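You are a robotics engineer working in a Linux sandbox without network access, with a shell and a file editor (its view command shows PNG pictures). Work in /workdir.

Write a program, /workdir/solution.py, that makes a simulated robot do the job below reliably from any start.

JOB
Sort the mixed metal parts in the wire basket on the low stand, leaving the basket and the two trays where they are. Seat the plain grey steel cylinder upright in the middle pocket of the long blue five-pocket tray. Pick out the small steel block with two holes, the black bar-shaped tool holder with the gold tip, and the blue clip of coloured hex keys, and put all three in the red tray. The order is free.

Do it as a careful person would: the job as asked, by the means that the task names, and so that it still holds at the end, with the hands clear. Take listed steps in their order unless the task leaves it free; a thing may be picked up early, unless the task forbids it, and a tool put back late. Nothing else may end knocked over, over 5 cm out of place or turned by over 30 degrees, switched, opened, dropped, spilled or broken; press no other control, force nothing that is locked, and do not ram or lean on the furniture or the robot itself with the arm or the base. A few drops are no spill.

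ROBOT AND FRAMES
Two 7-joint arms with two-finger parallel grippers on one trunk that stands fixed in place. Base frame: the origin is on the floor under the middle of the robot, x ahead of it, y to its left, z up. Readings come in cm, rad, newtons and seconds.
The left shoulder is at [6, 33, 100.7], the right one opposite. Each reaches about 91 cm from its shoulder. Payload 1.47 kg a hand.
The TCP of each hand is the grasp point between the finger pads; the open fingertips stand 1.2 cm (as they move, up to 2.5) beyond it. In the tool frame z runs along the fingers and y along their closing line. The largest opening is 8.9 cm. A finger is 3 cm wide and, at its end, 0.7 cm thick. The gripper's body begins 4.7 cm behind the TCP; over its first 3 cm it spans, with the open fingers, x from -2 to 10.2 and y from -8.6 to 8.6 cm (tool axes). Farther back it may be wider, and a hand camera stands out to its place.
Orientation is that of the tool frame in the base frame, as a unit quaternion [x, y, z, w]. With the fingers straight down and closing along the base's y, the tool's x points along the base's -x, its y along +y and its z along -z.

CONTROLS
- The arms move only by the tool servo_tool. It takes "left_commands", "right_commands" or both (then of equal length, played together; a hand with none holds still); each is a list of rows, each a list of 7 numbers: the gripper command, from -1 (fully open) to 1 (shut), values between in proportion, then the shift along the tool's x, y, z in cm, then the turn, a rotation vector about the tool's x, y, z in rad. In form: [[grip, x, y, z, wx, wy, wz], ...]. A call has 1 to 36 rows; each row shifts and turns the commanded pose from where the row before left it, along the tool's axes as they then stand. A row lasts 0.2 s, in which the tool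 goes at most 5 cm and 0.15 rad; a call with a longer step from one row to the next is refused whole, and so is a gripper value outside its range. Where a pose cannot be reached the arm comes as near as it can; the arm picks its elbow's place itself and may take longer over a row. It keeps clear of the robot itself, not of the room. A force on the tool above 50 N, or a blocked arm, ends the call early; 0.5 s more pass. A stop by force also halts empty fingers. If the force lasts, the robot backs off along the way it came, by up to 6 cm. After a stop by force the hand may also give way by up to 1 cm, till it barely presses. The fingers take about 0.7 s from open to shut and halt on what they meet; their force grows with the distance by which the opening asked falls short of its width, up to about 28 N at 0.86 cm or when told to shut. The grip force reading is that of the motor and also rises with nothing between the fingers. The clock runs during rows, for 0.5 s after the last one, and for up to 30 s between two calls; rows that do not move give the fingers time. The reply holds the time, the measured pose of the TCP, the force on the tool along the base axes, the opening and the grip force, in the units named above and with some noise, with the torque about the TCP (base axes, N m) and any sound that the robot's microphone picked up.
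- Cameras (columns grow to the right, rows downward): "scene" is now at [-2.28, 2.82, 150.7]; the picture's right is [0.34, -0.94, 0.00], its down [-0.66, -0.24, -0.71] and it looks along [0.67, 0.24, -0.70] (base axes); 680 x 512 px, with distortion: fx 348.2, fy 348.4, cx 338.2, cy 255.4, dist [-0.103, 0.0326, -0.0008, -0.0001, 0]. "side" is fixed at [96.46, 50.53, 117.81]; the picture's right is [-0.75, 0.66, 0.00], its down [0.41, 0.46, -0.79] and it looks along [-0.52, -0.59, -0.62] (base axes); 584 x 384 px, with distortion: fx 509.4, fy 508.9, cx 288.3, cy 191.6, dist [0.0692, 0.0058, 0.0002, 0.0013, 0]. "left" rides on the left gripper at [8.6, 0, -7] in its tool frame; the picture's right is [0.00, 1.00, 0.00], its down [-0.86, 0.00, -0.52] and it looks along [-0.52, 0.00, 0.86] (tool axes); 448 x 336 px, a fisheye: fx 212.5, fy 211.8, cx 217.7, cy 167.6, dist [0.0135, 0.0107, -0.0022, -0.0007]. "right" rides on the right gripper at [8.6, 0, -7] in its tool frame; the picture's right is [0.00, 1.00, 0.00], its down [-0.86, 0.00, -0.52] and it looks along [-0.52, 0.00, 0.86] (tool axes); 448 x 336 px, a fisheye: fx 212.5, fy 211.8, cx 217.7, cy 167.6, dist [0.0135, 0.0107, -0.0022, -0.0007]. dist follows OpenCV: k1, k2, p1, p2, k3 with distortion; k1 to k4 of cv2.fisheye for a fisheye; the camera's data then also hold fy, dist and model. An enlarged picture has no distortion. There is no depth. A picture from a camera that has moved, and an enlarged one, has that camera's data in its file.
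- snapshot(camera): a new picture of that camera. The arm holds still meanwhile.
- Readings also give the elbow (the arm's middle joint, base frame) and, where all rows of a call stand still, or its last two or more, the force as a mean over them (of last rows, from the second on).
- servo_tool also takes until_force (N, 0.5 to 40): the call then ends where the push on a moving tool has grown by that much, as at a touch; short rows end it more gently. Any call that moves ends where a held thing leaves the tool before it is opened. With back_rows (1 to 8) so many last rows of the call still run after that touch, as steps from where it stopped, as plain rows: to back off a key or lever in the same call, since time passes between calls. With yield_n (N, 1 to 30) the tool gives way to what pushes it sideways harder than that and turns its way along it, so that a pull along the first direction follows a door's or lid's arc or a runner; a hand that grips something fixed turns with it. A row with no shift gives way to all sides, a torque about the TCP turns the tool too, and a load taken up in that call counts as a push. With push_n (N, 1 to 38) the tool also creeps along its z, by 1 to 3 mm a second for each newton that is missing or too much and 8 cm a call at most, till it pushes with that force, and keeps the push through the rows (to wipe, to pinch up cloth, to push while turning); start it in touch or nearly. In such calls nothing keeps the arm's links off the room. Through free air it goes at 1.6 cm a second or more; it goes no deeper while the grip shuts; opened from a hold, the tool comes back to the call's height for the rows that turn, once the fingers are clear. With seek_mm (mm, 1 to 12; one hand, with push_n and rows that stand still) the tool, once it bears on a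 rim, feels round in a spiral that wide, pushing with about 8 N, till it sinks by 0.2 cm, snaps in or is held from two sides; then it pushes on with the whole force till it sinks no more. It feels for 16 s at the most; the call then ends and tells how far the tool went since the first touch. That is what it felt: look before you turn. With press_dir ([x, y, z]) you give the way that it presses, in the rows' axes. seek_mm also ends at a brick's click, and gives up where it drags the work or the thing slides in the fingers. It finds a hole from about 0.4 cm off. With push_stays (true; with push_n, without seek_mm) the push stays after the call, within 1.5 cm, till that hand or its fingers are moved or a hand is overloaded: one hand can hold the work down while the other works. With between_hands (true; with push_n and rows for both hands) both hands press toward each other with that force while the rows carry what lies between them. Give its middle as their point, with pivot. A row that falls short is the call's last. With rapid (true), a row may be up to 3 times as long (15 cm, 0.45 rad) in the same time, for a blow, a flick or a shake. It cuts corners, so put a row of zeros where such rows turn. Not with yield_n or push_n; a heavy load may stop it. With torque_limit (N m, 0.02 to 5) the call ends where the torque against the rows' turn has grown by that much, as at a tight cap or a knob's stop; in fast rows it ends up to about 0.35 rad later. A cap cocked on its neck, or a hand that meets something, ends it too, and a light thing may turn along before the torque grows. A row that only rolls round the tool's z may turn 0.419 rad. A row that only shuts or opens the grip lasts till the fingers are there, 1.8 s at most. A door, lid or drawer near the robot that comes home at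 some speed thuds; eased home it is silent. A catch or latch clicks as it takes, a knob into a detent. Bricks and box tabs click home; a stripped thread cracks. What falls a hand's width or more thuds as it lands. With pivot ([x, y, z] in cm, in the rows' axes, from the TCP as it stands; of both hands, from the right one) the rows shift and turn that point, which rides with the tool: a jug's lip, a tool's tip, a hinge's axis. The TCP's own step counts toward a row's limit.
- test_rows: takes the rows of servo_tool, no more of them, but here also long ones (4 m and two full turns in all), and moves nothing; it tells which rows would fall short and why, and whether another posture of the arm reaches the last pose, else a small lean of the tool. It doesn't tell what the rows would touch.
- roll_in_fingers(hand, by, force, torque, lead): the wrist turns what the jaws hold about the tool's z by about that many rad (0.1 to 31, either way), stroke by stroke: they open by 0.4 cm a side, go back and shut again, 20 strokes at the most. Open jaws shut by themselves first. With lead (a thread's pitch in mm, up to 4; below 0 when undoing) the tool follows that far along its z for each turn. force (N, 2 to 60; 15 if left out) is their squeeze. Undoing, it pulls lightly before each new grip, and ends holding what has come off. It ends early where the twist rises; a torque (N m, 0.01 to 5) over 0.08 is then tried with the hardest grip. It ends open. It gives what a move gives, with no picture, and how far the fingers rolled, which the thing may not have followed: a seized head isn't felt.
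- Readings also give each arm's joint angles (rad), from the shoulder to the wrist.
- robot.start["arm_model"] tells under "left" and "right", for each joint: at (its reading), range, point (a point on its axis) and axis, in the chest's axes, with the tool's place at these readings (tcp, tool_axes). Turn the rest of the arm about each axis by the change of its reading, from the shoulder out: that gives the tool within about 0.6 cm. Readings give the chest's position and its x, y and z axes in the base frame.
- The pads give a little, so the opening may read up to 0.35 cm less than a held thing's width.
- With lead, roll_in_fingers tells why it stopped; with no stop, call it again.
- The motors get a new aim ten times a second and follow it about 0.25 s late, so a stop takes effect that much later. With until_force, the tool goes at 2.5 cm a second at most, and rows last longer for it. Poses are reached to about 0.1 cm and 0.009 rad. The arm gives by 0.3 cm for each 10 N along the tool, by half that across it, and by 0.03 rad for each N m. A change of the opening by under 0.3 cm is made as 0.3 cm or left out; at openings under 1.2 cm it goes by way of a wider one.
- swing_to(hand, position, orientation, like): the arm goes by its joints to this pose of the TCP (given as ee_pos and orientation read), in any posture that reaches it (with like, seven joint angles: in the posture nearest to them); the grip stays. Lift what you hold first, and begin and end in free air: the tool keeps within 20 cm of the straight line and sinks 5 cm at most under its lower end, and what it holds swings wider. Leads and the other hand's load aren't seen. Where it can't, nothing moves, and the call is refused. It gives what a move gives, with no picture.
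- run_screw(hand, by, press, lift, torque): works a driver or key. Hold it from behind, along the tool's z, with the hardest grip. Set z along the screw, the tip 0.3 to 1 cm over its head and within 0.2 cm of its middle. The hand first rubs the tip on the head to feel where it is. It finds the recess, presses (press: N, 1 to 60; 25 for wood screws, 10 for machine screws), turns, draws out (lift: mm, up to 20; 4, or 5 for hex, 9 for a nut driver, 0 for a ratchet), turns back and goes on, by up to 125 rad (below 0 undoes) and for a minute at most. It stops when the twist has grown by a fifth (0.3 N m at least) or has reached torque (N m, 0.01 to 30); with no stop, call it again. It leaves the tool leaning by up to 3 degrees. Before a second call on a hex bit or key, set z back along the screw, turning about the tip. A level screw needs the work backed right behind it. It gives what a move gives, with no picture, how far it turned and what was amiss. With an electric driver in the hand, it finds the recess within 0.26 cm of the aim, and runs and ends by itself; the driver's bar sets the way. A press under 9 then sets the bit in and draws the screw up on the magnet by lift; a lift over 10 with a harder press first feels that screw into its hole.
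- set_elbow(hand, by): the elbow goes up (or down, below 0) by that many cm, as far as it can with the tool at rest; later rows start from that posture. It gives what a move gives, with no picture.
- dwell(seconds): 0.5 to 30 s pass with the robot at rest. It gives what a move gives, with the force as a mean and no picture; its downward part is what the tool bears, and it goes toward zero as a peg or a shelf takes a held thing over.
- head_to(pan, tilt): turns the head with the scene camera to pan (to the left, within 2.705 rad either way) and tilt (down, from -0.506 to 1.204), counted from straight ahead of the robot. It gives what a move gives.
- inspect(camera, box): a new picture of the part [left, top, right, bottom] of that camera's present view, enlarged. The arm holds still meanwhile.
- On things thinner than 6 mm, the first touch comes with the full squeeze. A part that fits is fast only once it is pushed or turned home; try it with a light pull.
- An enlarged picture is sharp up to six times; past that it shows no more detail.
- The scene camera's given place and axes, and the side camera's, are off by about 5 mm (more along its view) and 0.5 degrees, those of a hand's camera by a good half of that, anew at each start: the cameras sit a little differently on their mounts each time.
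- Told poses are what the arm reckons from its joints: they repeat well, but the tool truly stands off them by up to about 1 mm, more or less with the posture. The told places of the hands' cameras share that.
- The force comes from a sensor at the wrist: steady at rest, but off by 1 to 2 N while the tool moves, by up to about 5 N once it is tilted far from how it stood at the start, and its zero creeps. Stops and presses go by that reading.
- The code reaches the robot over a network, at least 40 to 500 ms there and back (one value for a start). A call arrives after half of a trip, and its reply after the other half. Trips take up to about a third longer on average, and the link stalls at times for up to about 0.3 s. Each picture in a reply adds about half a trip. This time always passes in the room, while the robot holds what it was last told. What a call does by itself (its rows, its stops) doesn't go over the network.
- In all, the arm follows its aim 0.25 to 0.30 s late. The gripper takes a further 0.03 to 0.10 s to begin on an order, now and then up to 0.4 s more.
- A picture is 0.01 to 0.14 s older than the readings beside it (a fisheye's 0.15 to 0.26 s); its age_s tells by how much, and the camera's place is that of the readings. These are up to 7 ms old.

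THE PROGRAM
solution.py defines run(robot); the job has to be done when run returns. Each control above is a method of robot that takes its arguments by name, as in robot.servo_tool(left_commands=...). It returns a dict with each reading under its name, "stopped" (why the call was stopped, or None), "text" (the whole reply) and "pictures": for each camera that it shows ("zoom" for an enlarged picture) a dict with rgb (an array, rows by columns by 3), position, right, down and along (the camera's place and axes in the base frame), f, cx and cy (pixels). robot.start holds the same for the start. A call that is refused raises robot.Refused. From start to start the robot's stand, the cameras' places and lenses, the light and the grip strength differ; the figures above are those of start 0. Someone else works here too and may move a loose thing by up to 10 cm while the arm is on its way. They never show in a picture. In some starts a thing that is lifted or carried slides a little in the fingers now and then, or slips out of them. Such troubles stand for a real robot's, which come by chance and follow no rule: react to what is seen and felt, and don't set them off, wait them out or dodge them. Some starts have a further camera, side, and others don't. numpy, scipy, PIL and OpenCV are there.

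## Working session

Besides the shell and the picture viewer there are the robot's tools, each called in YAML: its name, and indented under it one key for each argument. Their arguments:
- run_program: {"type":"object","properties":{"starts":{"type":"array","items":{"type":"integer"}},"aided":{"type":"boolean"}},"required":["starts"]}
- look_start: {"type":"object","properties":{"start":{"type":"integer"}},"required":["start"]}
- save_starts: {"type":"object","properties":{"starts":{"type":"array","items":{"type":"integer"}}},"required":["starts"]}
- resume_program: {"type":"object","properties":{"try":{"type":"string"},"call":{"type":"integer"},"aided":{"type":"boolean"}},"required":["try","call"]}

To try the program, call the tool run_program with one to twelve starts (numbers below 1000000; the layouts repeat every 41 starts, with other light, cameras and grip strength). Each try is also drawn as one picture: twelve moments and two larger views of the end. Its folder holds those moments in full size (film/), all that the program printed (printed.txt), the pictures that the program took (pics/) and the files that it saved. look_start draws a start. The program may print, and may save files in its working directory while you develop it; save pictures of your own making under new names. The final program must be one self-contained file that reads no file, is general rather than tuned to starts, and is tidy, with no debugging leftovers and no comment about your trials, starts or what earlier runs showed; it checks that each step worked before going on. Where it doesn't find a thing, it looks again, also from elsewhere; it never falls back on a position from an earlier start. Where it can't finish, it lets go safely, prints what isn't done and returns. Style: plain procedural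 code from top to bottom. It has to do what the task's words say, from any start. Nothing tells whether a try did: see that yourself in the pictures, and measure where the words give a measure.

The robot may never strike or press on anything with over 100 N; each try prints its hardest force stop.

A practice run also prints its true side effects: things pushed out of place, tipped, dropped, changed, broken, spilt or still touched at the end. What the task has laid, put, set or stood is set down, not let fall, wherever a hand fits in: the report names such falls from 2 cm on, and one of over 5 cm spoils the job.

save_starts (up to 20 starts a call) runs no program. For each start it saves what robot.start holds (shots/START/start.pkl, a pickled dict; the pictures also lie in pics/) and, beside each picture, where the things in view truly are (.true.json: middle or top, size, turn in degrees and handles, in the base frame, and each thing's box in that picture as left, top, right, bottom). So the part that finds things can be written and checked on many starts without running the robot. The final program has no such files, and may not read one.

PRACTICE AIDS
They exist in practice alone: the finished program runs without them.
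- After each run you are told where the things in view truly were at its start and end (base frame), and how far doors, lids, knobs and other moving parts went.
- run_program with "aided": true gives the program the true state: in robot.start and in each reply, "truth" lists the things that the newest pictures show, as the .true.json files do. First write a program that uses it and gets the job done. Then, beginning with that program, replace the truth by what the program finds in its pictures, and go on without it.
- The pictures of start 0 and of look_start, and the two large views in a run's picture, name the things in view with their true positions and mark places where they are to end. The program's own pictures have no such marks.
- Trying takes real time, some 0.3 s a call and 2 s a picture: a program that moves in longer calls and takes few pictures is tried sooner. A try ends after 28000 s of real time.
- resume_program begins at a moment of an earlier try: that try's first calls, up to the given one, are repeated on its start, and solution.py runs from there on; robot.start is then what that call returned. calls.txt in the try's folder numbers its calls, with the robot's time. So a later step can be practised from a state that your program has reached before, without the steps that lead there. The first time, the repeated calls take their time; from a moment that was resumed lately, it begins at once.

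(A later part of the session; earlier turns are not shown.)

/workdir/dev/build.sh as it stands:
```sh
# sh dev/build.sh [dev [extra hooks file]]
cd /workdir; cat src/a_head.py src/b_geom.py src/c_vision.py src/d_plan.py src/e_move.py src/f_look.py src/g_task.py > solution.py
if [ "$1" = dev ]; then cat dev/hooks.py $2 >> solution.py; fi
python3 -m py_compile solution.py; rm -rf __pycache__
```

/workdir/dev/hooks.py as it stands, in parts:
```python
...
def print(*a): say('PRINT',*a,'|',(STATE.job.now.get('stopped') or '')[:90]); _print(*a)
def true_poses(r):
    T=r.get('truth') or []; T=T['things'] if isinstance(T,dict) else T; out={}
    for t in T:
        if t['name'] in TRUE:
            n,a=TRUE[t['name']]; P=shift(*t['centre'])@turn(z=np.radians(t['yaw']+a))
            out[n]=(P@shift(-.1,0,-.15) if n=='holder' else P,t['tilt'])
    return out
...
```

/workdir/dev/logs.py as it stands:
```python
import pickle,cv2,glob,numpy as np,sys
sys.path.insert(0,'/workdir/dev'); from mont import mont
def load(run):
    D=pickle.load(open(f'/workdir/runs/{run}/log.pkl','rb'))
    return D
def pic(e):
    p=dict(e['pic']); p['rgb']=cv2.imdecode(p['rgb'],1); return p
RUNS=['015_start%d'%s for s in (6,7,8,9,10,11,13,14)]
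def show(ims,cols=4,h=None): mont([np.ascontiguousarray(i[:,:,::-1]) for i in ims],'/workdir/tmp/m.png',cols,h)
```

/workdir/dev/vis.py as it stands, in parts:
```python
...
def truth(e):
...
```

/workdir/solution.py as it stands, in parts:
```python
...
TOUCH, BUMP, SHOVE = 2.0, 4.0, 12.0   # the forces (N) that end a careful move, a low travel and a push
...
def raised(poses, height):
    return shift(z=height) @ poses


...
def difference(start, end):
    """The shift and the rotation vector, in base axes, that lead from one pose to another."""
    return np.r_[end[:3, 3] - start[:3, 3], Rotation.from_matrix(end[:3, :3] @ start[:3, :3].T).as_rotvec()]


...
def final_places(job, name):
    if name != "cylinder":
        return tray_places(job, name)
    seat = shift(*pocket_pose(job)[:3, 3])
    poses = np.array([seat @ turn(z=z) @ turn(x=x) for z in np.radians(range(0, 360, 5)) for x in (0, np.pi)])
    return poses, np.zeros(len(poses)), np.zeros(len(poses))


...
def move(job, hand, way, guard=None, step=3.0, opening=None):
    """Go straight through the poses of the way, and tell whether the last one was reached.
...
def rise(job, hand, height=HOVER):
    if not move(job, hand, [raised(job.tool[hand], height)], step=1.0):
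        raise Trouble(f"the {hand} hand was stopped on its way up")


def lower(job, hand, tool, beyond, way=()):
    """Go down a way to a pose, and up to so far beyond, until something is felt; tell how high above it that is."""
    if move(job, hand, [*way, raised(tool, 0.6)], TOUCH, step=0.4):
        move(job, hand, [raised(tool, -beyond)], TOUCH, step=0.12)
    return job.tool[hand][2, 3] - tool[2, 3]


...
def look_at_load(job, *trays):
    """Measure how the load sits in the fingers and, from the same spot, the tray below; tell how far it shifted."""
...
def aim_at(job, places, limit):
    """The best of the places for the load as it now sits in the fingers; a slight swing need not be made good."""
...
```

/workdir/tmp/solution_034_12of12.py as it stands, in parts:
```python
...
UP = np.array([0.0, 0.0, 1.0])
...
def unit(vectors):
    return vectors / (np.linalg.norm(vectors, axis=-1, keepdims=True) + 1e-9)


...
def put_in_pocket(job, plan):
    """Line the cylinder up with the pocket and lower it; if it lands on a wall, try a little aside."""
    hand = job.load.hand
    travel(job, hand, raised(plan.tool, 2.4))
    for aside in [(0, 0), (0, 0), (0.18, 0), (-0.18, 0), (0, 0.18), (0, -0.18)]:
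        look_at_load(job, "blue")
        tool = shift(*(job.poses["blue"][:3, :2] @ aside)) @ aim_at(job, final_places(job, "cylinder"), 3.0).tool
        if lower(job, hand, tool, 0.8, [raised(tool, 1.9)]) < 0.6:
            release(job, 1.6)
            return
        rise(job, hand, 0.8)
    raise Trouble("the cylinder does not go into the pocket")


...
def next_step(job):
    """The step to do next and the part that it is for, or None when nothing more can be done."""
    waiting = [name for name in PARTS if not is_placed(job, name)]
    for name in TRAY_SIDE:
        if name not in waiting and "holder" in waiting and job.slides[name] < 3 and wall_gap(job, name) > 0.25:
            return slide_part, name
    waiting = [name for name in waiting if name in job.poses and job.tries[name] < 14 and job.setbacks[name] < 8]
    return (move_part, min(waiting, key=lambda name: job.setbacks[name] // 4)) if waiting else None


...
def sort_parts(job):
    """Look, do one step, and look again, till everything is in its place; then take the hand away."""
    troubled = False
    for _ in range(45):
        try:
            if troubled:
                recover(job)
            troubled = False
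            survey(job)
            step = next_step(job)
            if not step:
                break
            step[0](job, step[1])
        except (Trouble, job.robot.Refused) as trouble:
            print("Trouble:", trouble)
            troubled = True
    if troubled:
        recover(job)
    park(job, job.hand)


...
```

```bash
cd /workdir && cat dev/vis.py; cat tmp/v.py; for s in 136 119 132 133 138 129; do echo == $s; grep PRINT runs/036_start$s/notes.txt | cut -c1-160; done
```

```text
"""offline harness"""
import sys,time; sys.path.insert(0,'/workdir/dev')
from logs import *
for f in ('a_head','b_geom','c_vision','d_plan','e_move','f_look','g_task'): exec(compile(open(f'/workdir/src/{f}.py').read(),f'/workdir/src/{f}.py','exec'))
np.set_printoptions(precision=2,suppress=True,linewidth=200)
TRUE={"hex key set":("keys",0),"spare chuck jaw":("block",-90),"turning tool holder":("holder",-90),"steel blank":("cylinder",0),"reject tray":("red",0),"pocket tray":("blue",0)}
def truth(e):
    out={}; tilt={}
    T=e['truth'] or []; T=T['things'] if isinstance(T,dict) else T
    for t in T:
        if t['name'] in TRUE:
            n,a=TRUE[t['name']]; P=shift(*t['centre'])@turn(z=np.radians(t['yaw']+a))
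            if n=='holder': P=P@shift(-.1,0,-.15)
            out[n]=P; tilt[n]=t['tilt']
    return out,tilt
EDGES=edge_models()
STANDS=((66.96,3.07),(74.03,-4.0),(74.03,3.07),(70.495,-0.465))
def true_basket(D):
    e=[e for e in D['log'] if e['tag']=='survey'][0]; k=truth(e)[0]['blue'][:2,3]
    c=min(STANDS,key=lambda c:np.hypot(*(k-c))); return shift(*c,53.8)@turn(z=-np.pi/4)
def new_job(D):
    return SimpleNamespace(edges=EDGES,poses={},mounts={},tool={},now=None,basket=true_basket(D),load=None)
def job_at(D,i):
    e=D['log'][i]; st=dict(D['start'],pictures=D['lens'])
    return SimpleNamespace(edges=EDGES,poses=dict(e['poses']),mounts=e['mounts'],tool=e['aim'],now=e['now'],basket=e['basket'],load=e['load'] and SimpleNamespace(**e['load']),
        robot=SimpleNamespace(start=st),failures=[],setbacks=Counter(),tries=Counter(),stops=Counter(),slides=Counter())
def view(job,e):
    job.now=e['now']; job.tool=e.get('aim') or {h:tool_pose(e['now'],h) for h in SHOULDER}
    p=pic(e); return view_of(job,e['hand'],p,p['position'][2]-53.8 if e['hand']!='scene' else 115)
def uvz(job,P):
    L=np.linalg.inv(job.basket)@P; return f'(u{-L[0,3]:.1f} v{L[1,3]:.1f} z{L[2,3]:.1f} az{np.degrees(heading(P)):.0f} t{np.degrees(np.arcsin(np.clip(P[2,0],-1,1))):.0f})'
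def draw(job,v,poses,zoom=2,crop=None):
    im=cv2.resize(np.clip(v.rgb*255,0,255).astype(np.uint8),None,fx=zoom,fy=zoom,interpolation=cv2.INTER_CUBIC); allp=[]
    for n,P in poses.items():
        pts,nor,_,_=job.edges[n.rstrip('_')]; pts,nor=carried(P,pts),nor@P[:3,:3].T
        fr=np.sum(nor[:,:2]*unit(pts-v.pose[:3,3])[:,None],-1)<0; b=np.sum(nor[:,0]*nor[:,1],-1)
        seen=(fr[:,0]!=fr[:,1])|(fr.all(1)&((b<.5)|(b>.999)))
        px=(project(v.picture,v.pose,pts[seen])+.5)*zoom-.5; allp.append(px)
        for x,y in px:
            if abs(x)<9999 and abs(y)<9999: cv2.circle(im,(int(round(x)),int(round(y))),0 if zoom<4 else 1,(255,0,255) if n[-1]=='_' else (0,255,0),-1)
    if crop:
        px=np.concatenate(allp); a=np.maximum(px.min(0)-crop*zoom,0).astype(int); b=(px.max(0)+crop*zoom).astype(int); im=im[a[1]:b[1],a[0]:b[0]]
    return im
exec(open('/workdir/dev/vis.py').read())
ims=[]
for a in sys.argv[2:]:
    run,idx=a.split(':'); D=load(run)
    for i in map(int,idx.split(',')):
        job=job_at(D,i); e=D['log'][i]; v=view(job,e); n=sys.argv[1]
        nx=D['log'][i+1]['poses'] if e['tag']!='survey' else D['log'][i+1]['poses']
        P=e['poses'].get(n); v.rgb=pic(e)['rgb']/255
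        im=draw(job,v,{n:P},2,40); ims.append(cv2.resize(im,(int(im.shape[1]*440/im.shape[0]),440)))
show(ims,min(len(ims),4))
== 136
 432.1 PRINT Trouble: the tool holder has slipped from the fingers | stopped in row 4 (right hand): the held thing left the tool; the commanded pose is now the
 485.3 PRINT Trouble: the tool holder has slipped from the fingers | stopped in row 4 (right hand): the held thing left the tool; the commanded pose is now the
 611.9 PRINT Trouble: the tool holder has slipped from the fingers | stopped in row 3 (right hand): the held thing left the tool; the commanded pose is now the
 666.8 PRINT Trouble: the tool holder has slipped from the fingers | stopped in row 1 (right hand): the held thing left the tool; the commanded pose is now the
 718.9 PRINT Trouble: the tool holder has slipped from the fingers | stopped in row 4 (right hand): the held thing left the tool; the commanded pose is now the
 877.3 PRINT All four parts are in their places. | 
== 119
 372.6 PRINT Trouble: the steel block has shifted too far in the fingers | 
 714.0 PRINT All four parts are in their places. | 
== 132
 499.5 PRINT Trouble: the steel cylinder has slid in the fingers | 
 589.5 PRINT All four parts are in their places. | 
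== 133
 114.2 PRINT Trouble: the hex key clip has slipped from the fingers | stopped in row 15 (left hand): the held thing left the tool; the commanded pose is now the
 185.0 PRINT Trouble: the right hand finds no free way | 
 593.9 PRINT Trouble: the tool holder has slipped from the fingers | stopped in row 4 (right hand): the held thing left the tool; the commanded pose is now the
 703.7 PRINT Trouble: the left wrist would come too near the basket | 
 806.1 PRINT All four parts are in their places. | 
== 138
 181.4 PRINT Trouble: the hex key clip has slipped from the fingers | stopped in row 4 (right hand): the held thing left the tool; the commanded pose is now the
 611.6 PRINT Trouble: the left hand was stopped on its way | stopped in row 5 (left hand): the force on the tool changed by as much as was asked; the c
 728.9 PRINT All four parts are in their places. | 
== 129
 328.7 PRINT Trouble: the steel block has slipped from the fingers | stopped in row 3 (right hand): the held thing left the tool; the commanded pose is now the
 648.5 PRINT Trouble: the left hand was stopped on its way | stopped in row 5 (left hand): the force on the tool changed by as much as was asked; the c
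 744.0 PRINT All four parts are in their places. | 
```

```bash
cd /workdir && export OMP_NUM_THREADS=1 && cat dev/logs.py; cat > tmp/pk.py <<'E'
exec(open('/workdir/dev/vis.py').read())
import glob,os
for d in sorted(glob.glob('runs/036_*')+glob.glob('runs/028_*')+glob.glob('runs/022_*')):
    run=os.path.basename(d)
    try: D=load(run)
    except Exception as ex: print(run,ex); continue
    L=D['log']
    for i,e in enumerate(L[:-1]):
        if e['tag']=='load cylinder' and L[i-1]['tag']=='load cylinder' and np.allclose(L[i-1]['aim'][e['hand']],e['aim'][e['hand']]) :
            T,_=truth(e); T0,_=truth(L[i-1]); T={**T0,**T}
            nx=L[i+1]
            b=nx['poses']['blue']; held=e['load']['held']; c=e['aim'][e['hand']]@held
            if 'blue' in T and 'cylinder' in T:
                eb=(b-T['blue'])[:3,3]; ec=(c-T['cylinder'])[:3,3]
                R=e['aim'][e['hand']][:3,:3]; side=R[:,1]; fw=unit(np.cross(UP,side))
                print(run,i,e['hand'],'blue',np.array([eb@fw,eb@side,eb[2]]),'cyl',np.array([ec@fw,ec@side,ec[2]]),'rel',np.array([(eb-ec)@fw,(eb-ec)@side]),'before',np.array([(e['poses']['blue']-T['blue'])[:3,3]@fw,(e['poses']['blue']-T['blue'])[:3,3]@side]))
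E
python3 tmp/pk.py
```

```text
import pickle,cv2,glob,numpy as np,sys
sys.path.insert(0,'/workdir/dev'); from mont import mont
def load(run):
    D=pickle.load(open(f'/workdir/runs/{run}/log.pkl','rb'))
    return D
def pic(e):
    p=dict(e['pic']); p['rgb']=cv2.imdecode(p['rgb'],1); return p
RUNS=['015_start%d'%s for s in (6,7,8,9,10,11,13,14)]
def show(ims,cols=4,h=None): mont([np.ascontiguousarray(i[:,:,::-1]) for i in ims],'/workdir/tmp/m.png',cols,h)
022_start29 92 left blue [-0.05 -0.03 -0.08] cyl [-0.04  0.02 -0.08] rel [-0.01 -0.05] before [ 0.1  -0.06]
022_start30 61 left blue [-0.07  0.07 -0.07] cyl [-0.01  0.07 -0.09] rel [-0.06 -0.01] before [-0.03 -0.  ]
022_start31 72 right blue [-0.06  0.02 -0.13] cyl [-0.03  0.1  -0.19] rel [-0.02 -0.09] before [-0.14 -0.06]
022_start32 111 left blue [-0.01  0.15 -0.05] cyl [0.04 0.1  0.05] rel [-0.05  0.05] before [-0.05  0.09]
022_start33 61 left blue [0.08 0.06 0.05] cyl [-0.02  0.02  0.05] rel [0.1  0.04] before [ 0.15 -0.04]
022_start34 81 left blue [ 0.05  0.01 -0.09] cyl [ 0.03  0.02 -0.14] rel [ 0.03 -0.01] before [0.04 0.14]
022_start35 68 left blue [ 0.04 -0.01  0.14] cyl [ 0.05 -0.05  0.08] rel [-0.02  0.04] before [-0.04 -0.03]
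022_start36 80 left blue [-0.08  0.01  0.01] cyl [-0.02  0.02  0.09] rel [-0.05 -0.01] before [-0.13 -0.05]
022_start37 68 left blue [ 0.05 -0.03  0.02] cyl [ 0.04 -0.01 -0.04] rel [ 0.01 -0.02] before [ 0.06 -0.11]
022_start38 92 left blue [ 0.13 -0.01  0.08] cyl [ 0.21 -0.01  0.31] rel [-0.07 -0.  ] before [ 0.06 -0.18]
022_start39 61 left blue [0.08 0.05 0.17] cyl [0.08 0.03 0.21] rel [-0.    0.02] before [ 0.05 -0.19]
022_start39 63 left blue [0.01 0.04 0.17] cyl [ 0.12 -0.    0.17] rel [-0.11  0.04] before [0.08 0.15]
022_start40 68 left blue [ 0.09 -0.19  0.05] cyl [ 0.13 -0.06  0.06] rel [-0.04 -0.13] before [ 0.11 -0.11]
028_start52 61 left blue [-0.02  0.01 -0.07] cyl [ 0.08  0.   -0.01] rel [-0.09  0.01] before [-0.13  0.03]
028_start53 61 left blue [-0.05  0.1   0.01] cyl [-0.09 -0.01  0.09] rel [0.04 0.11] before [0.08 0.01]
028_start54 108 right blue [-0.06  0.08 -0.05] cyl [-0.04  0.01 -0.07] rel [-0.02  0.07] before [-0.01  0.41]
028_start55 80 left blue [0.04 0.04 0.  ] cyl [0.05 0.05 0.08] rel [-0.01 -0.  ] before [0.01 0.13]
028_start56 68 left blue [-0.05  0.02  0.04] cyl [-0.01 -0.06 -0.01] rel [-0.04  0.08] before [ 0.04 -0.05]
028_start57 61 left blue [0.1  0.27 0.01] cyl [0.07 0.31 0.05] rel [ 0.03 -0.04] before [-0.02 -0.11]
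028_start58 68 right blue [-0.05  0.06  0.04] cyl [0.05 0.05 0.08] rel [-0.1   0.01] before [-0.05  0.22]
028_start60 68 left blue [-0.11  0.02  0.02] cyl [-0.03 -0.07  0.03] rel [-0.09  0.08] before [-0.05 -0.03]
028_start61 67 left blue [ 0.02 -0.13  0.01] cyl [-0.02 -0.09  0.08] rel [ 0.04 -0.04] before [-0.06 -0.14]
028_start62 68 right blue [-0.01 -0.02  0.04] cyl [-0.01 -0.03  0.05] rel [-0.    0.01] before [0.02 0.03]
028_start63 90 left blue [-0.01 -0.01  0.01] cyl [ 0.02 -0.03  0.02] rel [-0.03  0.02] before [ 0.13 -0.05]
036_start106 75 left blue [-0.01  0.15  0.05] cyl [-0.01  0.13  0.02] rel [-0.    0.02] before [ 0.01 -0.03]
036_start111 75 left blue [-0.12 -0.08 -0.05] cyl [-0.08 -0.02 -0.02] rel [-0.04 -0.06] before [-0.1  -0.15]
036_start119 76 left blue [-0.01 -0.05  0.06] cyl [-0.01  0.05  0.09] rel [-0.   -0.11] before [-0.19 -0.12]
036_start129 91 left blue [ 0.05 -0.13 -0.  ] cyl [ 0.01 -0.04  0.01] rel [ 0.03 -0.09] before [ 0.02 -0.09]
036_start132 74 right blue [0.09 0.06 0.05] cyl [ 0.14 -0.    0.47] rel [-0.04  0.06] before [ 0.12 -0.23]
036_start133 96 left blue [ 0.06  0.04 -0.09] cyl [ 0.08 -0.01 -0.06] rel [-0.02  0.05] before [-0.08  0.01]
036_start136 102 right blue [ 0.   -0.08  0.05] cyl [ 0.06 -0.04  0.24] rel [-0.05 -0.04] before [ 0.23 -0.38]
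036_start138 84 left blue [-0.01 -0.19 -0.12] cyl [ 0.01 -0.13 -0.15] rel [-0.02 -0.06] before [-0.12 -0.09]
036_start138 86 left blue [ 0.   -0.08 -0.12] cyl [ 0.01 -0.07 -0.13] rel [-0.   -0.01] before [-0.   -0.09]
036_start138 88 left blue [ 0.02 -0.09 -0.12] cyl [ 0.02 -0.14 -0.12] rel [0.   0.05] before [ 0.   -0.08]
036_start138 90 left blue [ 0.02 -0.11 -0.12] cyl [-0.05 -0.11 -0.09] rel [ 0.08 -0.  ] before [ 0.02 -0.09]
036_start141 75 left blue [0.09 0.11 0.11] cyl [-0.05 -0.11 -0.02] rel [0.14 0.21] before [ 0.14 -0.2 ]
036_start141 77 left blue [ 0.03 -0.07  0.11] cyl [-0.   -0.04  0.09] rel [ 0.03 -0.03] before [0.09 0.11]
036_start142 67 left blue [-0.05  0.12 -0.06] cyl [-0.05  0.13 -0.06] rel [-0.01 -0.01] before [-0.06 -0.  ]
036_start148 79 right blue [-0.16 -0.14 -0.19] cyl [-0.14 -0.09 -0.19] rel [-0.01 -0.05] before [-0.12 -0.33]
036_start156 68 left blue [-0.04  0.02  0.09] cyl [ 0.04 -0.01 -0.  ] rel [-0.08  0.04] before [ 0.26 -0.06]
036_start156 70 left blue [-0.05  0.04  0.09] cyl [ 0.07 -0.04  0.03] rel [-0.12  0.08] before [-0.04  0.02]
036_start156 72 left blue [-0.06 -0.02  0.09] cyl [ 0.07 -0.04 -0.02] rel [-0.14  0.02] before [-0.05  0.04]
036_start156 74 left blue [0.02 0.1  0.09] cyl [ 0.13 -0.02  0.1 ] rel [-0.11  0.12] before [-0.03  0.07]
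036_start156 76 left blue [-0.01 -0.06  0.09] cyl [ 0.06 -0.03  0.09] rel [-0.07 -0.04] before [-0.01  0.  ]
036_start156 78 left blue [-0.01  0.05  0.09] cyl [ 0.14 -0.03  0.1 ] rel [-0.15  0.08] before [-0.01 -0.06]
036_start156 87 right blue [-0.01  0.04  0.09] cyl [0.   0.04 0.12] rel [-0.01 -0.01] before [0.11 0.15]
```

```bash
cd /workdir && awk '$1>=395 && $1<=900' runs/036_start136/notes.txt | grep -v remeasure | grep -v "survey #" | sed -e 's/blu([^)]*) //' -e 's/cyl([^)]*) //' | cut -c1-200; cat runs/036_start136/calls.txt | sed -n 1,5p
```

```text
 400.4      red(u-11.1 v0.4 z2.0 az46 t-0) key[2.7 2.4 1.4]0 hol(u16.0 v-1.1 z1.0 az46 t0) blo[-4.7 -2.9  0.9]0
 400.4 PLAN holder right final cost 2.66 pick (u16.0 v-5.7 z3.3 az46 t27) place (u-11.6 v-5.6 z5.5 az46 t17) drop 0.0 6s
 430.4    STOP stopped in row 4 (right hand): the held thing left the tool; the commanded pose is now the measured one
 432.1 PRINT Trouble: the tool holder has slipped from the fingers | stopped in row 4 (right hand): the held thing left the tool; the commanded pose is now the
 451.5      red(u-11.1 v0.4 z2.0 az46 t0) key[2.7 2.4 1.4]0 hol(u15.9 v-1.5 z1.0 az46 t0) blo[-4.7 -2.9  0.9]0
 451.5 PLAN holder right final cost 2.99 pick (u15.8 v-5.7 z3.3 az46 t27) place (u-11.5 v-5.1 z5.4 az42 t17) drop 0.0 6s
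 483.8    STOP stopped in row 4 (right hand): the held thing left the tool; the commanded pose is now the measured one
 485.3 PRINT Trouble: the tool holder has slipped from the fingers | stopped in row 4 (right hand): the held thing left the tool; the commanded pose is now the
 505.0      red(u-11.1 v0.4 z2.0 az46 t0) key[2.7 2.4 1.4]-0 hol(u16.0 v-1.4 z1.0 az47 t0) blo[-4.7 -2.9  0.9]0
 505.0 PLAN holder left relay cost 0.48 pick (u16.0 v-1.6 z3.4 az-133 t0) place (u11.5 v-0.2 z3.4 az-135 t-0) drop 0.0 9s
 547.1     load #68 holder shift 0.04 swing 0 e0.05
 551.8     load #69 holder shift 0.03 swing 0 e0.00
 551.8     aim cost 0.14 of inf (u11.5 v-0.2 z3.4 az-135 t-0) drop 0.0
 559.4     lower 0.03
 578.8      red(u-11.1 v0.4 z2.0 az46 t0) key[2.7 2.4 1.4]0 hol(u11.9 v0.3 z1.0 az46 t0) blo[-4.7 -2.9  0.9]-0
 578.8 PLAN holder right final cost 2.67 pick (u11.8 v-3.9 z3.3 az46 t31) place (u-11.7 v-5.2 z5.4 az46 t21) drop 0.0 5s
 610.0     load #75 holder shift 0.00 swing 0 e0.19
 610.0    STOP stopped in row 3 (right hand): the held thing left the tool; the commanded pose is now the measured one
 611.9 PRINT Trouble: the tool holder has slipped from the fingers | stopped in row 3 (right hand): the held thing left the tool; the commanded pose is now the
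 630.6      red(u-11.1 v0.4 z2.0 az46 t0) key[2.7 2.4 1.4]0 hol(u12.4 v0.0 z1.0 az40 t0) blo[-4.7 -2.9  0.9]0
 630.6 PLAN holder right final cost 2.70 pick (u12.8 v-4.6 z3.3 az40 t27) place (u-11.7 v-5.5 z5.5 az46 t17) drop 0.0 6s
 663.2     load #81 holder shift 0.08 swing 0 e0.09
 665.5    STOP stopped in row 1 (right hand): the held thing left the tool; the commanded pose is now the measured one
 666.8 PRINT Trouble: the tool holder has slipped from the fingers | stopped in row 1 (right hand): the held thing left the tool; the commanded pose is now the
 685.9      red(u-11.1 v0.4 z2.0 az46 t0) key[2.7 2.4 1.4]-0 hol(u11.4 v-0.2 z1.0 az41 t-0) blo[-4.7 -2.9  0.9]0
 685.9 PLAN holder right final cost 2.77 pick (u11.8 v-4.8 z3.3 az41 t27) place (u-11.7 v-5.6 z5.5 az46 t17) drop 0.0 6s
 717.4    STOP stopped in row 4 (right hand): the held thing left the tool; the commanded pose is now the measured one
 718.9 PRINT Trouble: the tool holder has slipped from the fingers | stopped in row 4 (right hand): the held thing left the tool; the commanded pose is now the
 738.5      red(u-11.1 v0.4 z2.0 az46 t0) key[2.7 2.4 1.4]0 hol(u11.6 v-0.6 z1.0 az39 t0) blo[-4.7 -2.9  0.9]0
 738.5 PLAN holder right final cost 2.90 pick (u12.2 v-5.2 z3.3 az39 t27) place (u-11.5 v-5.5 z5.5 az42 t17) drop 0.0 6s
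 772.2     load #92 holder shift 0.01 swing 0 e0.19
 785.0     load #94 holder shift 0.05 swing 0 e0.11
 785.0     aim cost 0.92 of 3.48 (u-11.6 v-5.6 z5.5 az42 t17) drop 0.0
 794.0     lower -0.05
 807.1      red(u-11.0 v0.4 z2.0 az46 t0) key[2.7 2.3 1.4]0 hol[-1.7 -0.5  1. ]0 blo[-4.7 -2.9  0.9]0
 807.1 PLAN cylinder right final cost 0.62 pick (u17.0 v8.0 z5.2 az45 t31) place (u-1.0 v0.4 z5.6 az44 t31) drop 0.0 2s
 836.6     load #100 cylinder shift 0.04 swing 0 e0.06
 847.5     load #102 cylinder shift 0.03 swing 0 e0.07
 847.5     aim cost 0.00 of 3.00 (u-1.3 v0.3 z5.6 az44 t31) drop 0.0
 852.6     lower 0.26
 866.1      red(u-11.1 v0.4 z2.0 az46 t0) key[2.7 2.3 1.4]-0 hol[-1.7 -0.5  1. ]0 blo[-4.7 -2.9  0.9]0
 877.3 PRINT All four parts are in their places. | 
1 1.9 s servo_tool
2 3.0 s set_elbow
3 4.5 s servo_tool
4 5.6 s set_elbow
5 8.3 s servo_tool
```

```bash
cd /workdir && for s in 138 129; do echo == $s; awk '$1>=560 && $1<=900' runs/036_start$s/notes.txt | grep -v remeasure | grep -v "survey #" | sed -e 's/blu([^)]*) //' | cut -c1-200; done
```

```text
== 138
 568.9      red(u-10.8 v0.5 z2.0 az45 t0) cyl(u17.3 v8.0 z3.0 az-52 t0) key[2.8 2.4 1.4]0 hol[ 1.6 -0.5  1. ]0 blo[-4.7 -2.9  0.9]0
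 568.9 PLAN cylinder left final cost 0.61 pick (u17.3 v8.0 z5.1 az-45 t15) place (u-0.7 v0.4 z5.5 az-43 t15) drop 0.0 2s
 603.9     load #76 cylinder shift 0.02 swing 0 e0.13
 611.6 PRINT Trouble: the left hand was stopped on its way | stopped in row 5 (left hand): the force on the tool changed by as much as was asked; the c
 632.9      red(u-10.9 v0.4 z2.0 az45 t0) cyl(u6.8 v3.0 z3.0 az-39 t0) key[2.8 2.4 1.4]0 hol[ 1.6 -0.5  1. ]0 blo[-4.7 -2.9  0.9]0
 632.9 PLAN cylinder left final cost 0.58 pick (u6.8 v3.0 z5.1 az0 t15) place (u-0.7 v0.4 z5.5 az-1 t15) drop 0.0 2s
 666.9     load #82 cylinder shift 0.01 swing 0 e0.12
 673.5     load #84 cylinder shift 0.02 swing 0 e0.13
 673.5     aim cost 0.00 of 3.00 (u-0.7 v0.5 z5.4 az-1 t15) drop 0.0
 677.2     lower 1.16
 678.4     load #86 cylinder shift 0.03 swing 0 e0.07
 678.4     aim cost 0.00 of 3.00 (u-0.7 v0.5 z5.4 az-1 t15) drop 0.0
 681.6     lower 1.10
 682.9     load #88 cylinder shift 0.02 swing 0 e0.14
 682.9     aim cost 0.00 of 3.00 (u-0.7 v0.5 z5.4 az-1 t15) drop 0.0
 686.4     lower 1.20
 688.4     load #90 cylinder shift 0.04 swing 0 e0.12
 688.4     aim cost 0.00 of 3.00 (u-0.7 v0.5 z5.4 az-1 t15) drop 0.0
 694.2     lower 0.06
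 715.7      red(u-10.9 v0.4 z2.0 az45 t0) cyl(u-0.8 v0.3 z3.4 az-46 t-0) key[2.8 2.4 1.4]-0 hol[ 1.6 -0.6  1. ]0 blo[-4.7 -2.9  0.9]0
 728.9 PRINT All four parts are in their places. | 
== 129
 571.6     load #73 holder shift 0.00 swing 0 e0.03
 571.6     aim cost 0.96 of 3.82 (u-11.3 v-5.1 z5.5 az43 t25) drop 0.0
 577.9     lower 0.92
 579.5     load #75 holder shift 0.15 swing 0 e0.10
 579.5     aim cost 1.08 of 3.82 (u-11.3 v-5.0 z5.5 az43 t25) drop 0.0
 585.4     lower 0.99
 587.2     load #77 holder shift 0.08 swing 0 e0.22
 587.2     aim cost 1.00 of 3.82 (u-11.0 v-4.9 z5.5 az42 t25) drop 0.0
 594.8     lower 0.49
 607.6      red(u-10.7 v0.3 z2.0 az46 t-0) cyl(u17.2 v7.7 z3.0 az-44 t0) key[2.7 2.4 1.4]0 hol[-1.6 -0.6  1. ]-0 blo[-4.7 -2.9  0.9]-0
 607.6 PLAN cylinder left final cost 0.57 pick (u17.2 v7.7 z5.2 az45 t27) place (u-0.8 v0.2 z5.6 az14 t27) drop 0.0 2s
 641.2     load #83 cylinder shift 0.01 swing 0 e0.08
 648.5 PRINT Trouble: the left hand was stopped on its way | stopped in row 5 (left hand): the force on the tool changed by as much as was asked; the c
 668.7      red(u-10.7 v0.2 z2.0 az45 t-0) cyl(u6.4 v3.1 z3.0 az-42 t0) key[2.7 2.4 1.4]0 hol[-1.6 -0.6  1. ]0 blo[-4.7 -2.9  0.9]-0
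 668.7 PLAN cylinder left final cost 0.54 pick (u6.4 v3.1 z5.2 az0 t27) place (u-0.7 v0.2 z5.6 az2 t27) drop 0.0 2s
 700.0     load #89 cylinder shift 0.02 swing 0 e0.02
 706.1     load #91 cylinder shift 0.01 swing 0 e0.04
 706.1     aim cost 0.00 of 3.00 (u-0.7 v0.3 z5.6 az2 t27) drop 0.0
 711.5     lower 0.02
 731.0      red(u-10.7 v0.3 z2.0 az45 t0) cyl(u-0.7 v0.2 z3.4 az-36 t0) key[2.7 2.4 1.4]-0 hol[-1.6 -0.6  1. ]0 blo[-4.7 -2.9  0.9]-0
 744.0 PRINT All four parts are in their places. | 
```

```bash
cd /workdir && export OMP_NUM_THREADS=1 && cat > tmp/gs.py <<'E'
exec(open('/workdir/dev/vis.py').read())
import glob,os,re
for d in sorted(glob.glob('runs/036_*')+glob.glob('runs/028_*')+glob.glob('runs/022_*')):
    run=os.path.basename(d); D=load(run); L=D['log']
    f={}
    for e in L:
        if e['load']: f.setdefault((e['load']['name'][:3],e['hand'][0]),[]).append(e['now'][e['hand']+'_gripper_force'])
    t=open(d+'/printed.txt').read()
    sl=[m for m in re.findall(r'the (.*?) has (slipped|slid|shifted)',t)]
    print(run,' '.join(f'{k[0]}{k[1]}:{np.mean(v):.0f}' for k,v in f.items()),[a.split()[-1]+':'+b for a,b in sl],t.count('was stopped'))
E
python3 tmp/gs.py; for d in runs/034_*; do echo $d $(grep -o "the .* has s[a-z]*\|was stopped" $d/printed.txt | tr '\n' ';'); done
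```

```text
022_start29 keyl:28 keyr:28 blol:28 blor:28 holl:28 holr:28 cyll:28 ['block:slipped'] 0
022_start30 keyl:28 keyr:28 blor:28 holr:28 cyll:28 [] 0
022_start31 keyl:23 keyr:23 blor:23 holr:23 cylr:22 [] 0
022_start32 keyl:28 keyr:28 blol:28 blor:28 holl:28 holr:22 cyll:28 ['block:slipped', 'holder:slipped', 'holder:slipped', 'cylinder:slid'] 0
022_start33 keyl:28 keyr:28 blor:28 holr:28 cyll:28 [] 0
022_start34 keyl:28 keyr:28 blol:28 blor:28 holl:28 holr:28 cyll:28 ['clip:slipped', 'block:slipped'] 0
022_start35 keyl:28 keyr:27 blol:28 blor:28 holr:28 cyll:28 [] 0
022_start36 keyl:26 keyr:26 blol:26 blor:26 holl:26 holr:26 cyll:25 [] 0
022_start37 keyl:28 keyr:28 blol:28 blor:28 holr:28 cyll:28 [] 0
022_start38 keyl:28 keyr:28 blol:28 blor:28 holr:28 holl:28 cyll:28 ['clip:slipped', 'holder:slipped', 'holder:slipped'] 0
022_start39 keyl:28 keyr:28 blor:28 holr:28 cyll:27 [] 0
022_start40 keyl:23 keyr:23 blol:23 blor:23 holr:22 cyll:23 [] 0
028_start52 keyl:28 keyr:28 blor:28 holr:28 cyll:28 [] 0
028_start53 keyl:28 keyr:28 blor:28 holr:28 cyll:28 [] 0
028_start54 keyl:28 keyr:27 blor:28 holr:28 cylr:28 [] 0
028_start55 keyl:28 keyr:28 blol:28 blor:28 holl:27 holr:28 cyll:28 [] 0
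028_start56 keyl:28 keyr:28 blol:28 blor:28 holr:28 cyll:28 [] 0
028_start57 keyl:26 keyr:25 blor:26 holr:26 cyll:26 [] 0
028_start58 keyl:20 keyr:20 blor:20 holr:20 cylr:20 [] 0
028_start59  [] 0
028_start60 keyl:28 keyr:28 blol:28 blor:28 holr:28 cyll:28 [] 0
028_start61 keyl:28 keyr:28 blor:28 holr:28 cyll:28 ['holder:slipped'] 0
028_start62 keyl:24 keyr:24 blor:24 holr:24 cylr:24 [] 0
028_start63 keyl:28 keyr:27 blol:28 blor:28 holl:28 holr:28 cyll:28 ['holder:slipped', 'holder:slipped'] 0
036_start106 keyl:28 keyr:28 blor:28 holr:28 cyll:28 ['clip:slipped', 'block:slipped'] 0
036_start111 keyl:23 keyr:23 blol:23 blor:23 holl:23 holr:23 cyll:23 [] 0
036_start119 keyl:24 keyr:24 blor:24 holr:24 cyll:24 ['block:shifted'] 0
036_start129 keyl:28 keyr:28 blol:28 blor:28 holl:28 holr:28 cyll:28 ['block:slipped'] 1
036_start132 keyl:28 keyr:28 blor:28 holr:28 cylr:28 ['cylinder:slid'] 0
036_start133 keyl:28 keyr:29 blol:28 blor:28 holl:28 holr:28 cyll:28 ['clip:slipped', 'holder:slipped'] 0
036_start136 keyl:28 keyr:28 blor:28 holl:28 holr:28 cylr:27 ['holder:slipped', 'holder:slipped', 'holder:slipped', 'holder:slipped', 'holder:slipped'] 0
036_start138 keyl:24 keyr:24 blor:24 holr:24 cyll:24 ['clip:slipped'] 1
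036_start141 keyl:28 keyr:28 blol:28 blor:28 holl:28 holr:28 cyll:28 [] 0
036_start142 keyl:28 keyr:28 blor:28 holr:28 cyll:28 ['clip:slipped'] 0
036_start148 keyl:28 keyr:28 blor:28 holr:28 cylr:28 [] 0
036_start156 keyl:28 keyr:28 blol:28 blor:28 holr:28 cyll:28 cylr:28 [] 0
runs/034_start200 the tool holder has slipped;
runs/034_start201
runs/034_start202 the hex key clip has slipped;was stopped;
runs/034_start203
runs/034_start204 the hex key clip has slipped;the steel block has slipped;
runs/034_start205 the steel block has slipped;the tool holder has slipped;
runs/034_start206
runs/034_start207
runs/034_start208
runs/034_start209 the hex key clip has slipped;the tool holder has slipped;
runs/034_start210
runs/034_start211
```

```bash
cd /workdir && cat dev/resume.py; grep -n "" runs/036_start156/calls.txt | awk '$2>=486 && $2<=510'
```

```text
"""python3 dev/resume.py RUN LOGIDX [codefile]: solution.py that goes on from a logged moment (code defines go(job); default sort_parts)"""
import sys,os,pickle,base64,zlib,numpy as np
D=pickle.load(open(f'/workdir/runs/{sys.argv[1]}/log.pkl','rb')); e=D['log'][int(sys.argv[2])]
lens={k:dict(v,rgb=np.zeros((512,680,3) if k=='scene' else (336,448,3),np.uint8)) for k,v in D['lens'].items()}
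st=dict(start=dict(D['start'],pictures=lens),poses=e['poses'],basket=e['basket'],mounts=e['mounts']); st['start'].pop('truth',None)
os.system('sh /workdir/dev/build.sh dev')
code=open(sys.argv[3]).read() if len(sys.argv)>3 else ''
open('/workdir/solution.py','a').write(f'''
import zlib,base64
SAVED=pickle.loads(zlib.decompress(base64.b64decode({base64.b64encode(zlib.compress(pickle.dumps(st)))!r})))
def go(job):
    sort_parts(job); print('missing',[n for n in PARTS if not is_placed(job,n)])
{code}
class Old:
    def __init__(s,r): s.r=r; s.start=SAVED['start']
    def __getattr__(s,k): return getattr(s.r,k)
def _run(robot):
    robot=Old(robot); now=robot.dwell(seconds=.5)
    job=SimpleNamespace(robot=robot,now=now,hand='right',load=None,basket=SAVED['basket'],poses=SAVED['poses'],mounts=SAVED['mounts'],tool={{h:tool_pose(now,h) for h in SHOULDER}},
        opening={{h:now[h+'_width'] for h in SHOULDER}},edges=edge_models(),tries=Counter(),stops=Counter(),slides=Counter(),failures=[],shunned=[],homes={{t:SAVED['poses'][t] for t in TRAYS}})
    STATE.job=job; go(job)
''')
227:227 486.9 s servo_tool
228:228 488.4 s servo_tool
229:229 488.5 s inspect
230:230 491.0 s servo_tool
231:231 500.2 s servo_tool
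232:232 500.3 s inspect
233:233 500.9 s inspect
234:234 503.4 s servo_tool
235:235 504.5 s servo_tool
236:236 504.6 s inspect
237:237 505.3 s inspect
238:238 507.4 s servo_tool
239:239 508.5 s servo_tool
240:240 508.6 s inspect
241:241 509.2 s inspect
```

```bash
cd /workdir && export OMP_NUM_THREADS=1 && cat > tmp/mk156.py <<'E'
import pickle,numpy as np
D=pickle.load(open('/workdir/runs/036_start156/log.pkl','rb')); e=D['log'][67]
print(e['tag'],e['now']['time'])
ld=e['load']
open('/workdir/tmp/x156.py','w').write(f'''
def go(job):
    job.hand='left'; job.opening['left']=0.0; job.setbacks=Counter()
    job.load=SimpleNamespace(name='cylinder',hand='left',held=np.array({ld['held'].tolist()}),taken=np.array({ld['taken'].tolist()}),width={float(ld['width'])})
    hand='left'
    def rep(w,goal):
        r=job.robot.snapshot(camera='left'); T=true_poses(r); B=T['blue'][0]; C=T['cylinder'][0]
        d=difference(goal,job.tool[hand])
        _print(w,'tool err (blue axes)',B[:3,:3].T@d[:3],'rot',d[3:]*57.3,'true cyl in blue',(np.linalg.inv(B)@C)[:3,3],'tilt',T['cylinder'][1],'F',job.now['left_force'])
    for k in range(2):
        look_at_load(job,'blue')
        tool=aim_at(job,final_places(job,'cylinder'),3.0).tool
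        rep('hover',raised(tool,2.4))
        move(job,hand,[raised(tool,1.9)],TOUCH,step=.4); rep('1.9',raised(tool,1.9))
        if k:
            for _ in range(2):
                move(job,hand,[raised(tool,1.6)],TOUCH,step=.4); rep('1.6',raised(tool,1.6))
        move(job,hand,[raised(tool,.6)],TOUCH,step=.4); rep('0.6',raised(tool,.6))
        rise(job,hand,1.4)
    look_at_load(job,'blue')
    tool=aim_at(job,final_places(job,'cylinder'),3.0).tool
    h=lower(job,hand,tool,.8,[raised(tool,1.9)]); rep('lower',raised(tool,h)); _print(h)
    rise(job,hand,1.4)
''')
E
python3 tmp/mk156.py && python3 dev/resume.py 036_start156 67 tmp/x156.py && python3 -m py_compile solution.py && rm -rf __pycache__
```

```text
load cylinder 500.2
```

resume_program:
  try: "036_start156"
  call: 231
  aided: true

```text
start 156: the program ran to its end; ended at 521 s after 27 calls; force stops 0; side effects: spare blank is still touched; picture: runs/037_start156/film.png
truly, at the start (base frame, cm): steel blank middle [64.1, 17.2, 56.8], turned 135.0 degrees; blue tray third pocket top [71.5, -0.8, 54.2], turned -135.0 degrees; spare chuck jaw middle [59.9, -1.2, 54.7], turned 135.0 degrees; reject tray middle [78.5, -7.8, 55.8], turned -135.0 degrees; turning tool holder middle [58.6, 10.2, 55.0], turned 135.0 degrees; hex key set middle [69.8, 8.7, 55.2], turned 135.0 degrees; bright parts basket middle [70.5, -0.5, 64.1], turned 135.0 degrees; pocket tray middle [71.5, -0.8, 54.6], turned -135.0 degrees; stand mat middle [68.3, 6.4, 52.7], its own corners [[106.3, 1.7, 53.1], [66.1, 41.2, 48.4], [33.3, 7.9, 47.6], [72.6, -31.3, 53.1]], 96% lying open
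truly, at the end (base frame, cm): steel blank middle [71.2, -0.7, 58.7], turned 133.0 degrees; blue tray third pocket top [71.1, -0.6, 54.2], turned -135.0 degrees; spare chuck jaw middle [77.3, -13.3, 55.1], turned 136.0 degrees; reject tray middle [78.6, -7.8, 55.8], turned -134.0 degrees; turning tool holder middle [77.7, -9.3, 55.4], turned 136.0 degrees; hex key set middle [78.8, -4.2, 55.6], turned -134.0 degrees; bright parts basket middle [70.5, -0.5, 64.1], turned 135.0 degrees; pocket tray middle [71.1, -0.6, 54.6], turned -135.0 degrees; stand mat middle [68.3, 6.4, 52.8], its own corners [[106.3, 1.7, 53.1], [66.1, 41.2, 48.4], [33.3, 7.9, 47.6], [72.6, -31.3, 53.1]], 96% lying open
hover tool err (blue axes) [-0.29  0.25  0.04] rot [-0.3  -0.18 -0.02] true cyl in blue [-0.21  0.21  5.1 ] tilt 1 F [-0.1, 0.7, -8.1]
1.9 tool err (blue axes) [0.04 0.07 0.02] rot [0.2  0.09 0.03] true cyl in blue [0.14 0.   4.5 ] tilt 0 F [-0.4, 0.4, -8.0]
0.6 tool err (blue axes) [ 0.04 -0.05  0.51] rot [0.2  0.09 0.03] true cyl in blue [ 0.14 -0.    3.7 ] tilt 1 F [-0.3, 0.1, -8.0]
hover tool err (blue axes) [-0.04  0.08  0.17] rot [0.2  0.09 0.03] true cyl in blue [ 0.14 -0.    5.2 ] tilt 1 F [-0.6, 0.4, -8.2]
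1.9 tool err (blue axes) [-0.03  0.04  0.01] rot [-0.27  0.04 -0.02] true cyl in blue [ 0.14 -0.    4.5 ] tilt 1 F [-0.1, 0.4, -7.9]
1.6 tool err (blue axes) [ 0.04  0.02 -0.01] rot [0.2  0.09 0.03] true cyl in blue [ 0.21 -0.07  4.2 ] tilt 1 F [0.0, 0.4, -7.9]
1.6 tool err (blue axes) [ 0.02 -0.03 -0.  ] rot [-0.25  0.16 -0.03] true cyl in blue [ 0.21 -0.07  4.2 ] tilt 1 F [-0.2, 0.6, -8.1]
0.6 tool err (blue axes) [-0.03 -0.01  0.58] rot [-0.28 -0.07 -0.02] true cyl in blue [0.14 0.14 3.8 ] tilt 1 F [-0.2, -0.1, -6.1]
lower tool err (blue axes) [-0.07  0.02  0.  ] rot [-0.28 -0.07 -0.02] true cyl in blue [0.  0.  2.6] tilt 1 F [-0.4, 0.3, -6.5]
0.039824487682068366
```

```bash
cd /workdir && python3 - <<'E'
p='src/g_task.py'; s=open(p).read()
def sub(a,b):
    global s
    assert s.count(a)==1,a
    s=s.replace(a,b)
sub("for aside in [(0, 0), (0, 0), (0.18, 0), (-0.18, 0), (0, 0.18), (0, -0.18)]:","for aside in [(0, 0), *product((0, 0.16, -0.16), repeat=2)]:")
sub("job.tries[name] < 14","job.tries[name] < 18")
sub("for _ in range(45):","for _ in range(60):")
open(p,'w').write(s)
E
sh dev/build.sh && diff solution.py tmp/solution_034_12of12.py; grep -c "DEV\|pickle" solution.py
```

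```text
1348c1348
<     for aside in [(0, 0), *product((0, 0.16, -0.16), repeat=2)]:
---
>     for aside in [(0, 0), (0, 0), (0.18, 0), (-0.18, 0), (0, 0.18), (0, -0.18)]:
1472c1472
<     waiting = [name for name in waiting if name in job.poses and job.tries[name] < 18 and job.setbacks[name] < 8]
---
>     waiting = [name for name in waiting if name in job.poses and job.tries[name] < 14 and job.setbacks[name] < 8]
1494c1494
<     for _ in range(60):
---
>     for _ in range(45):
0
```

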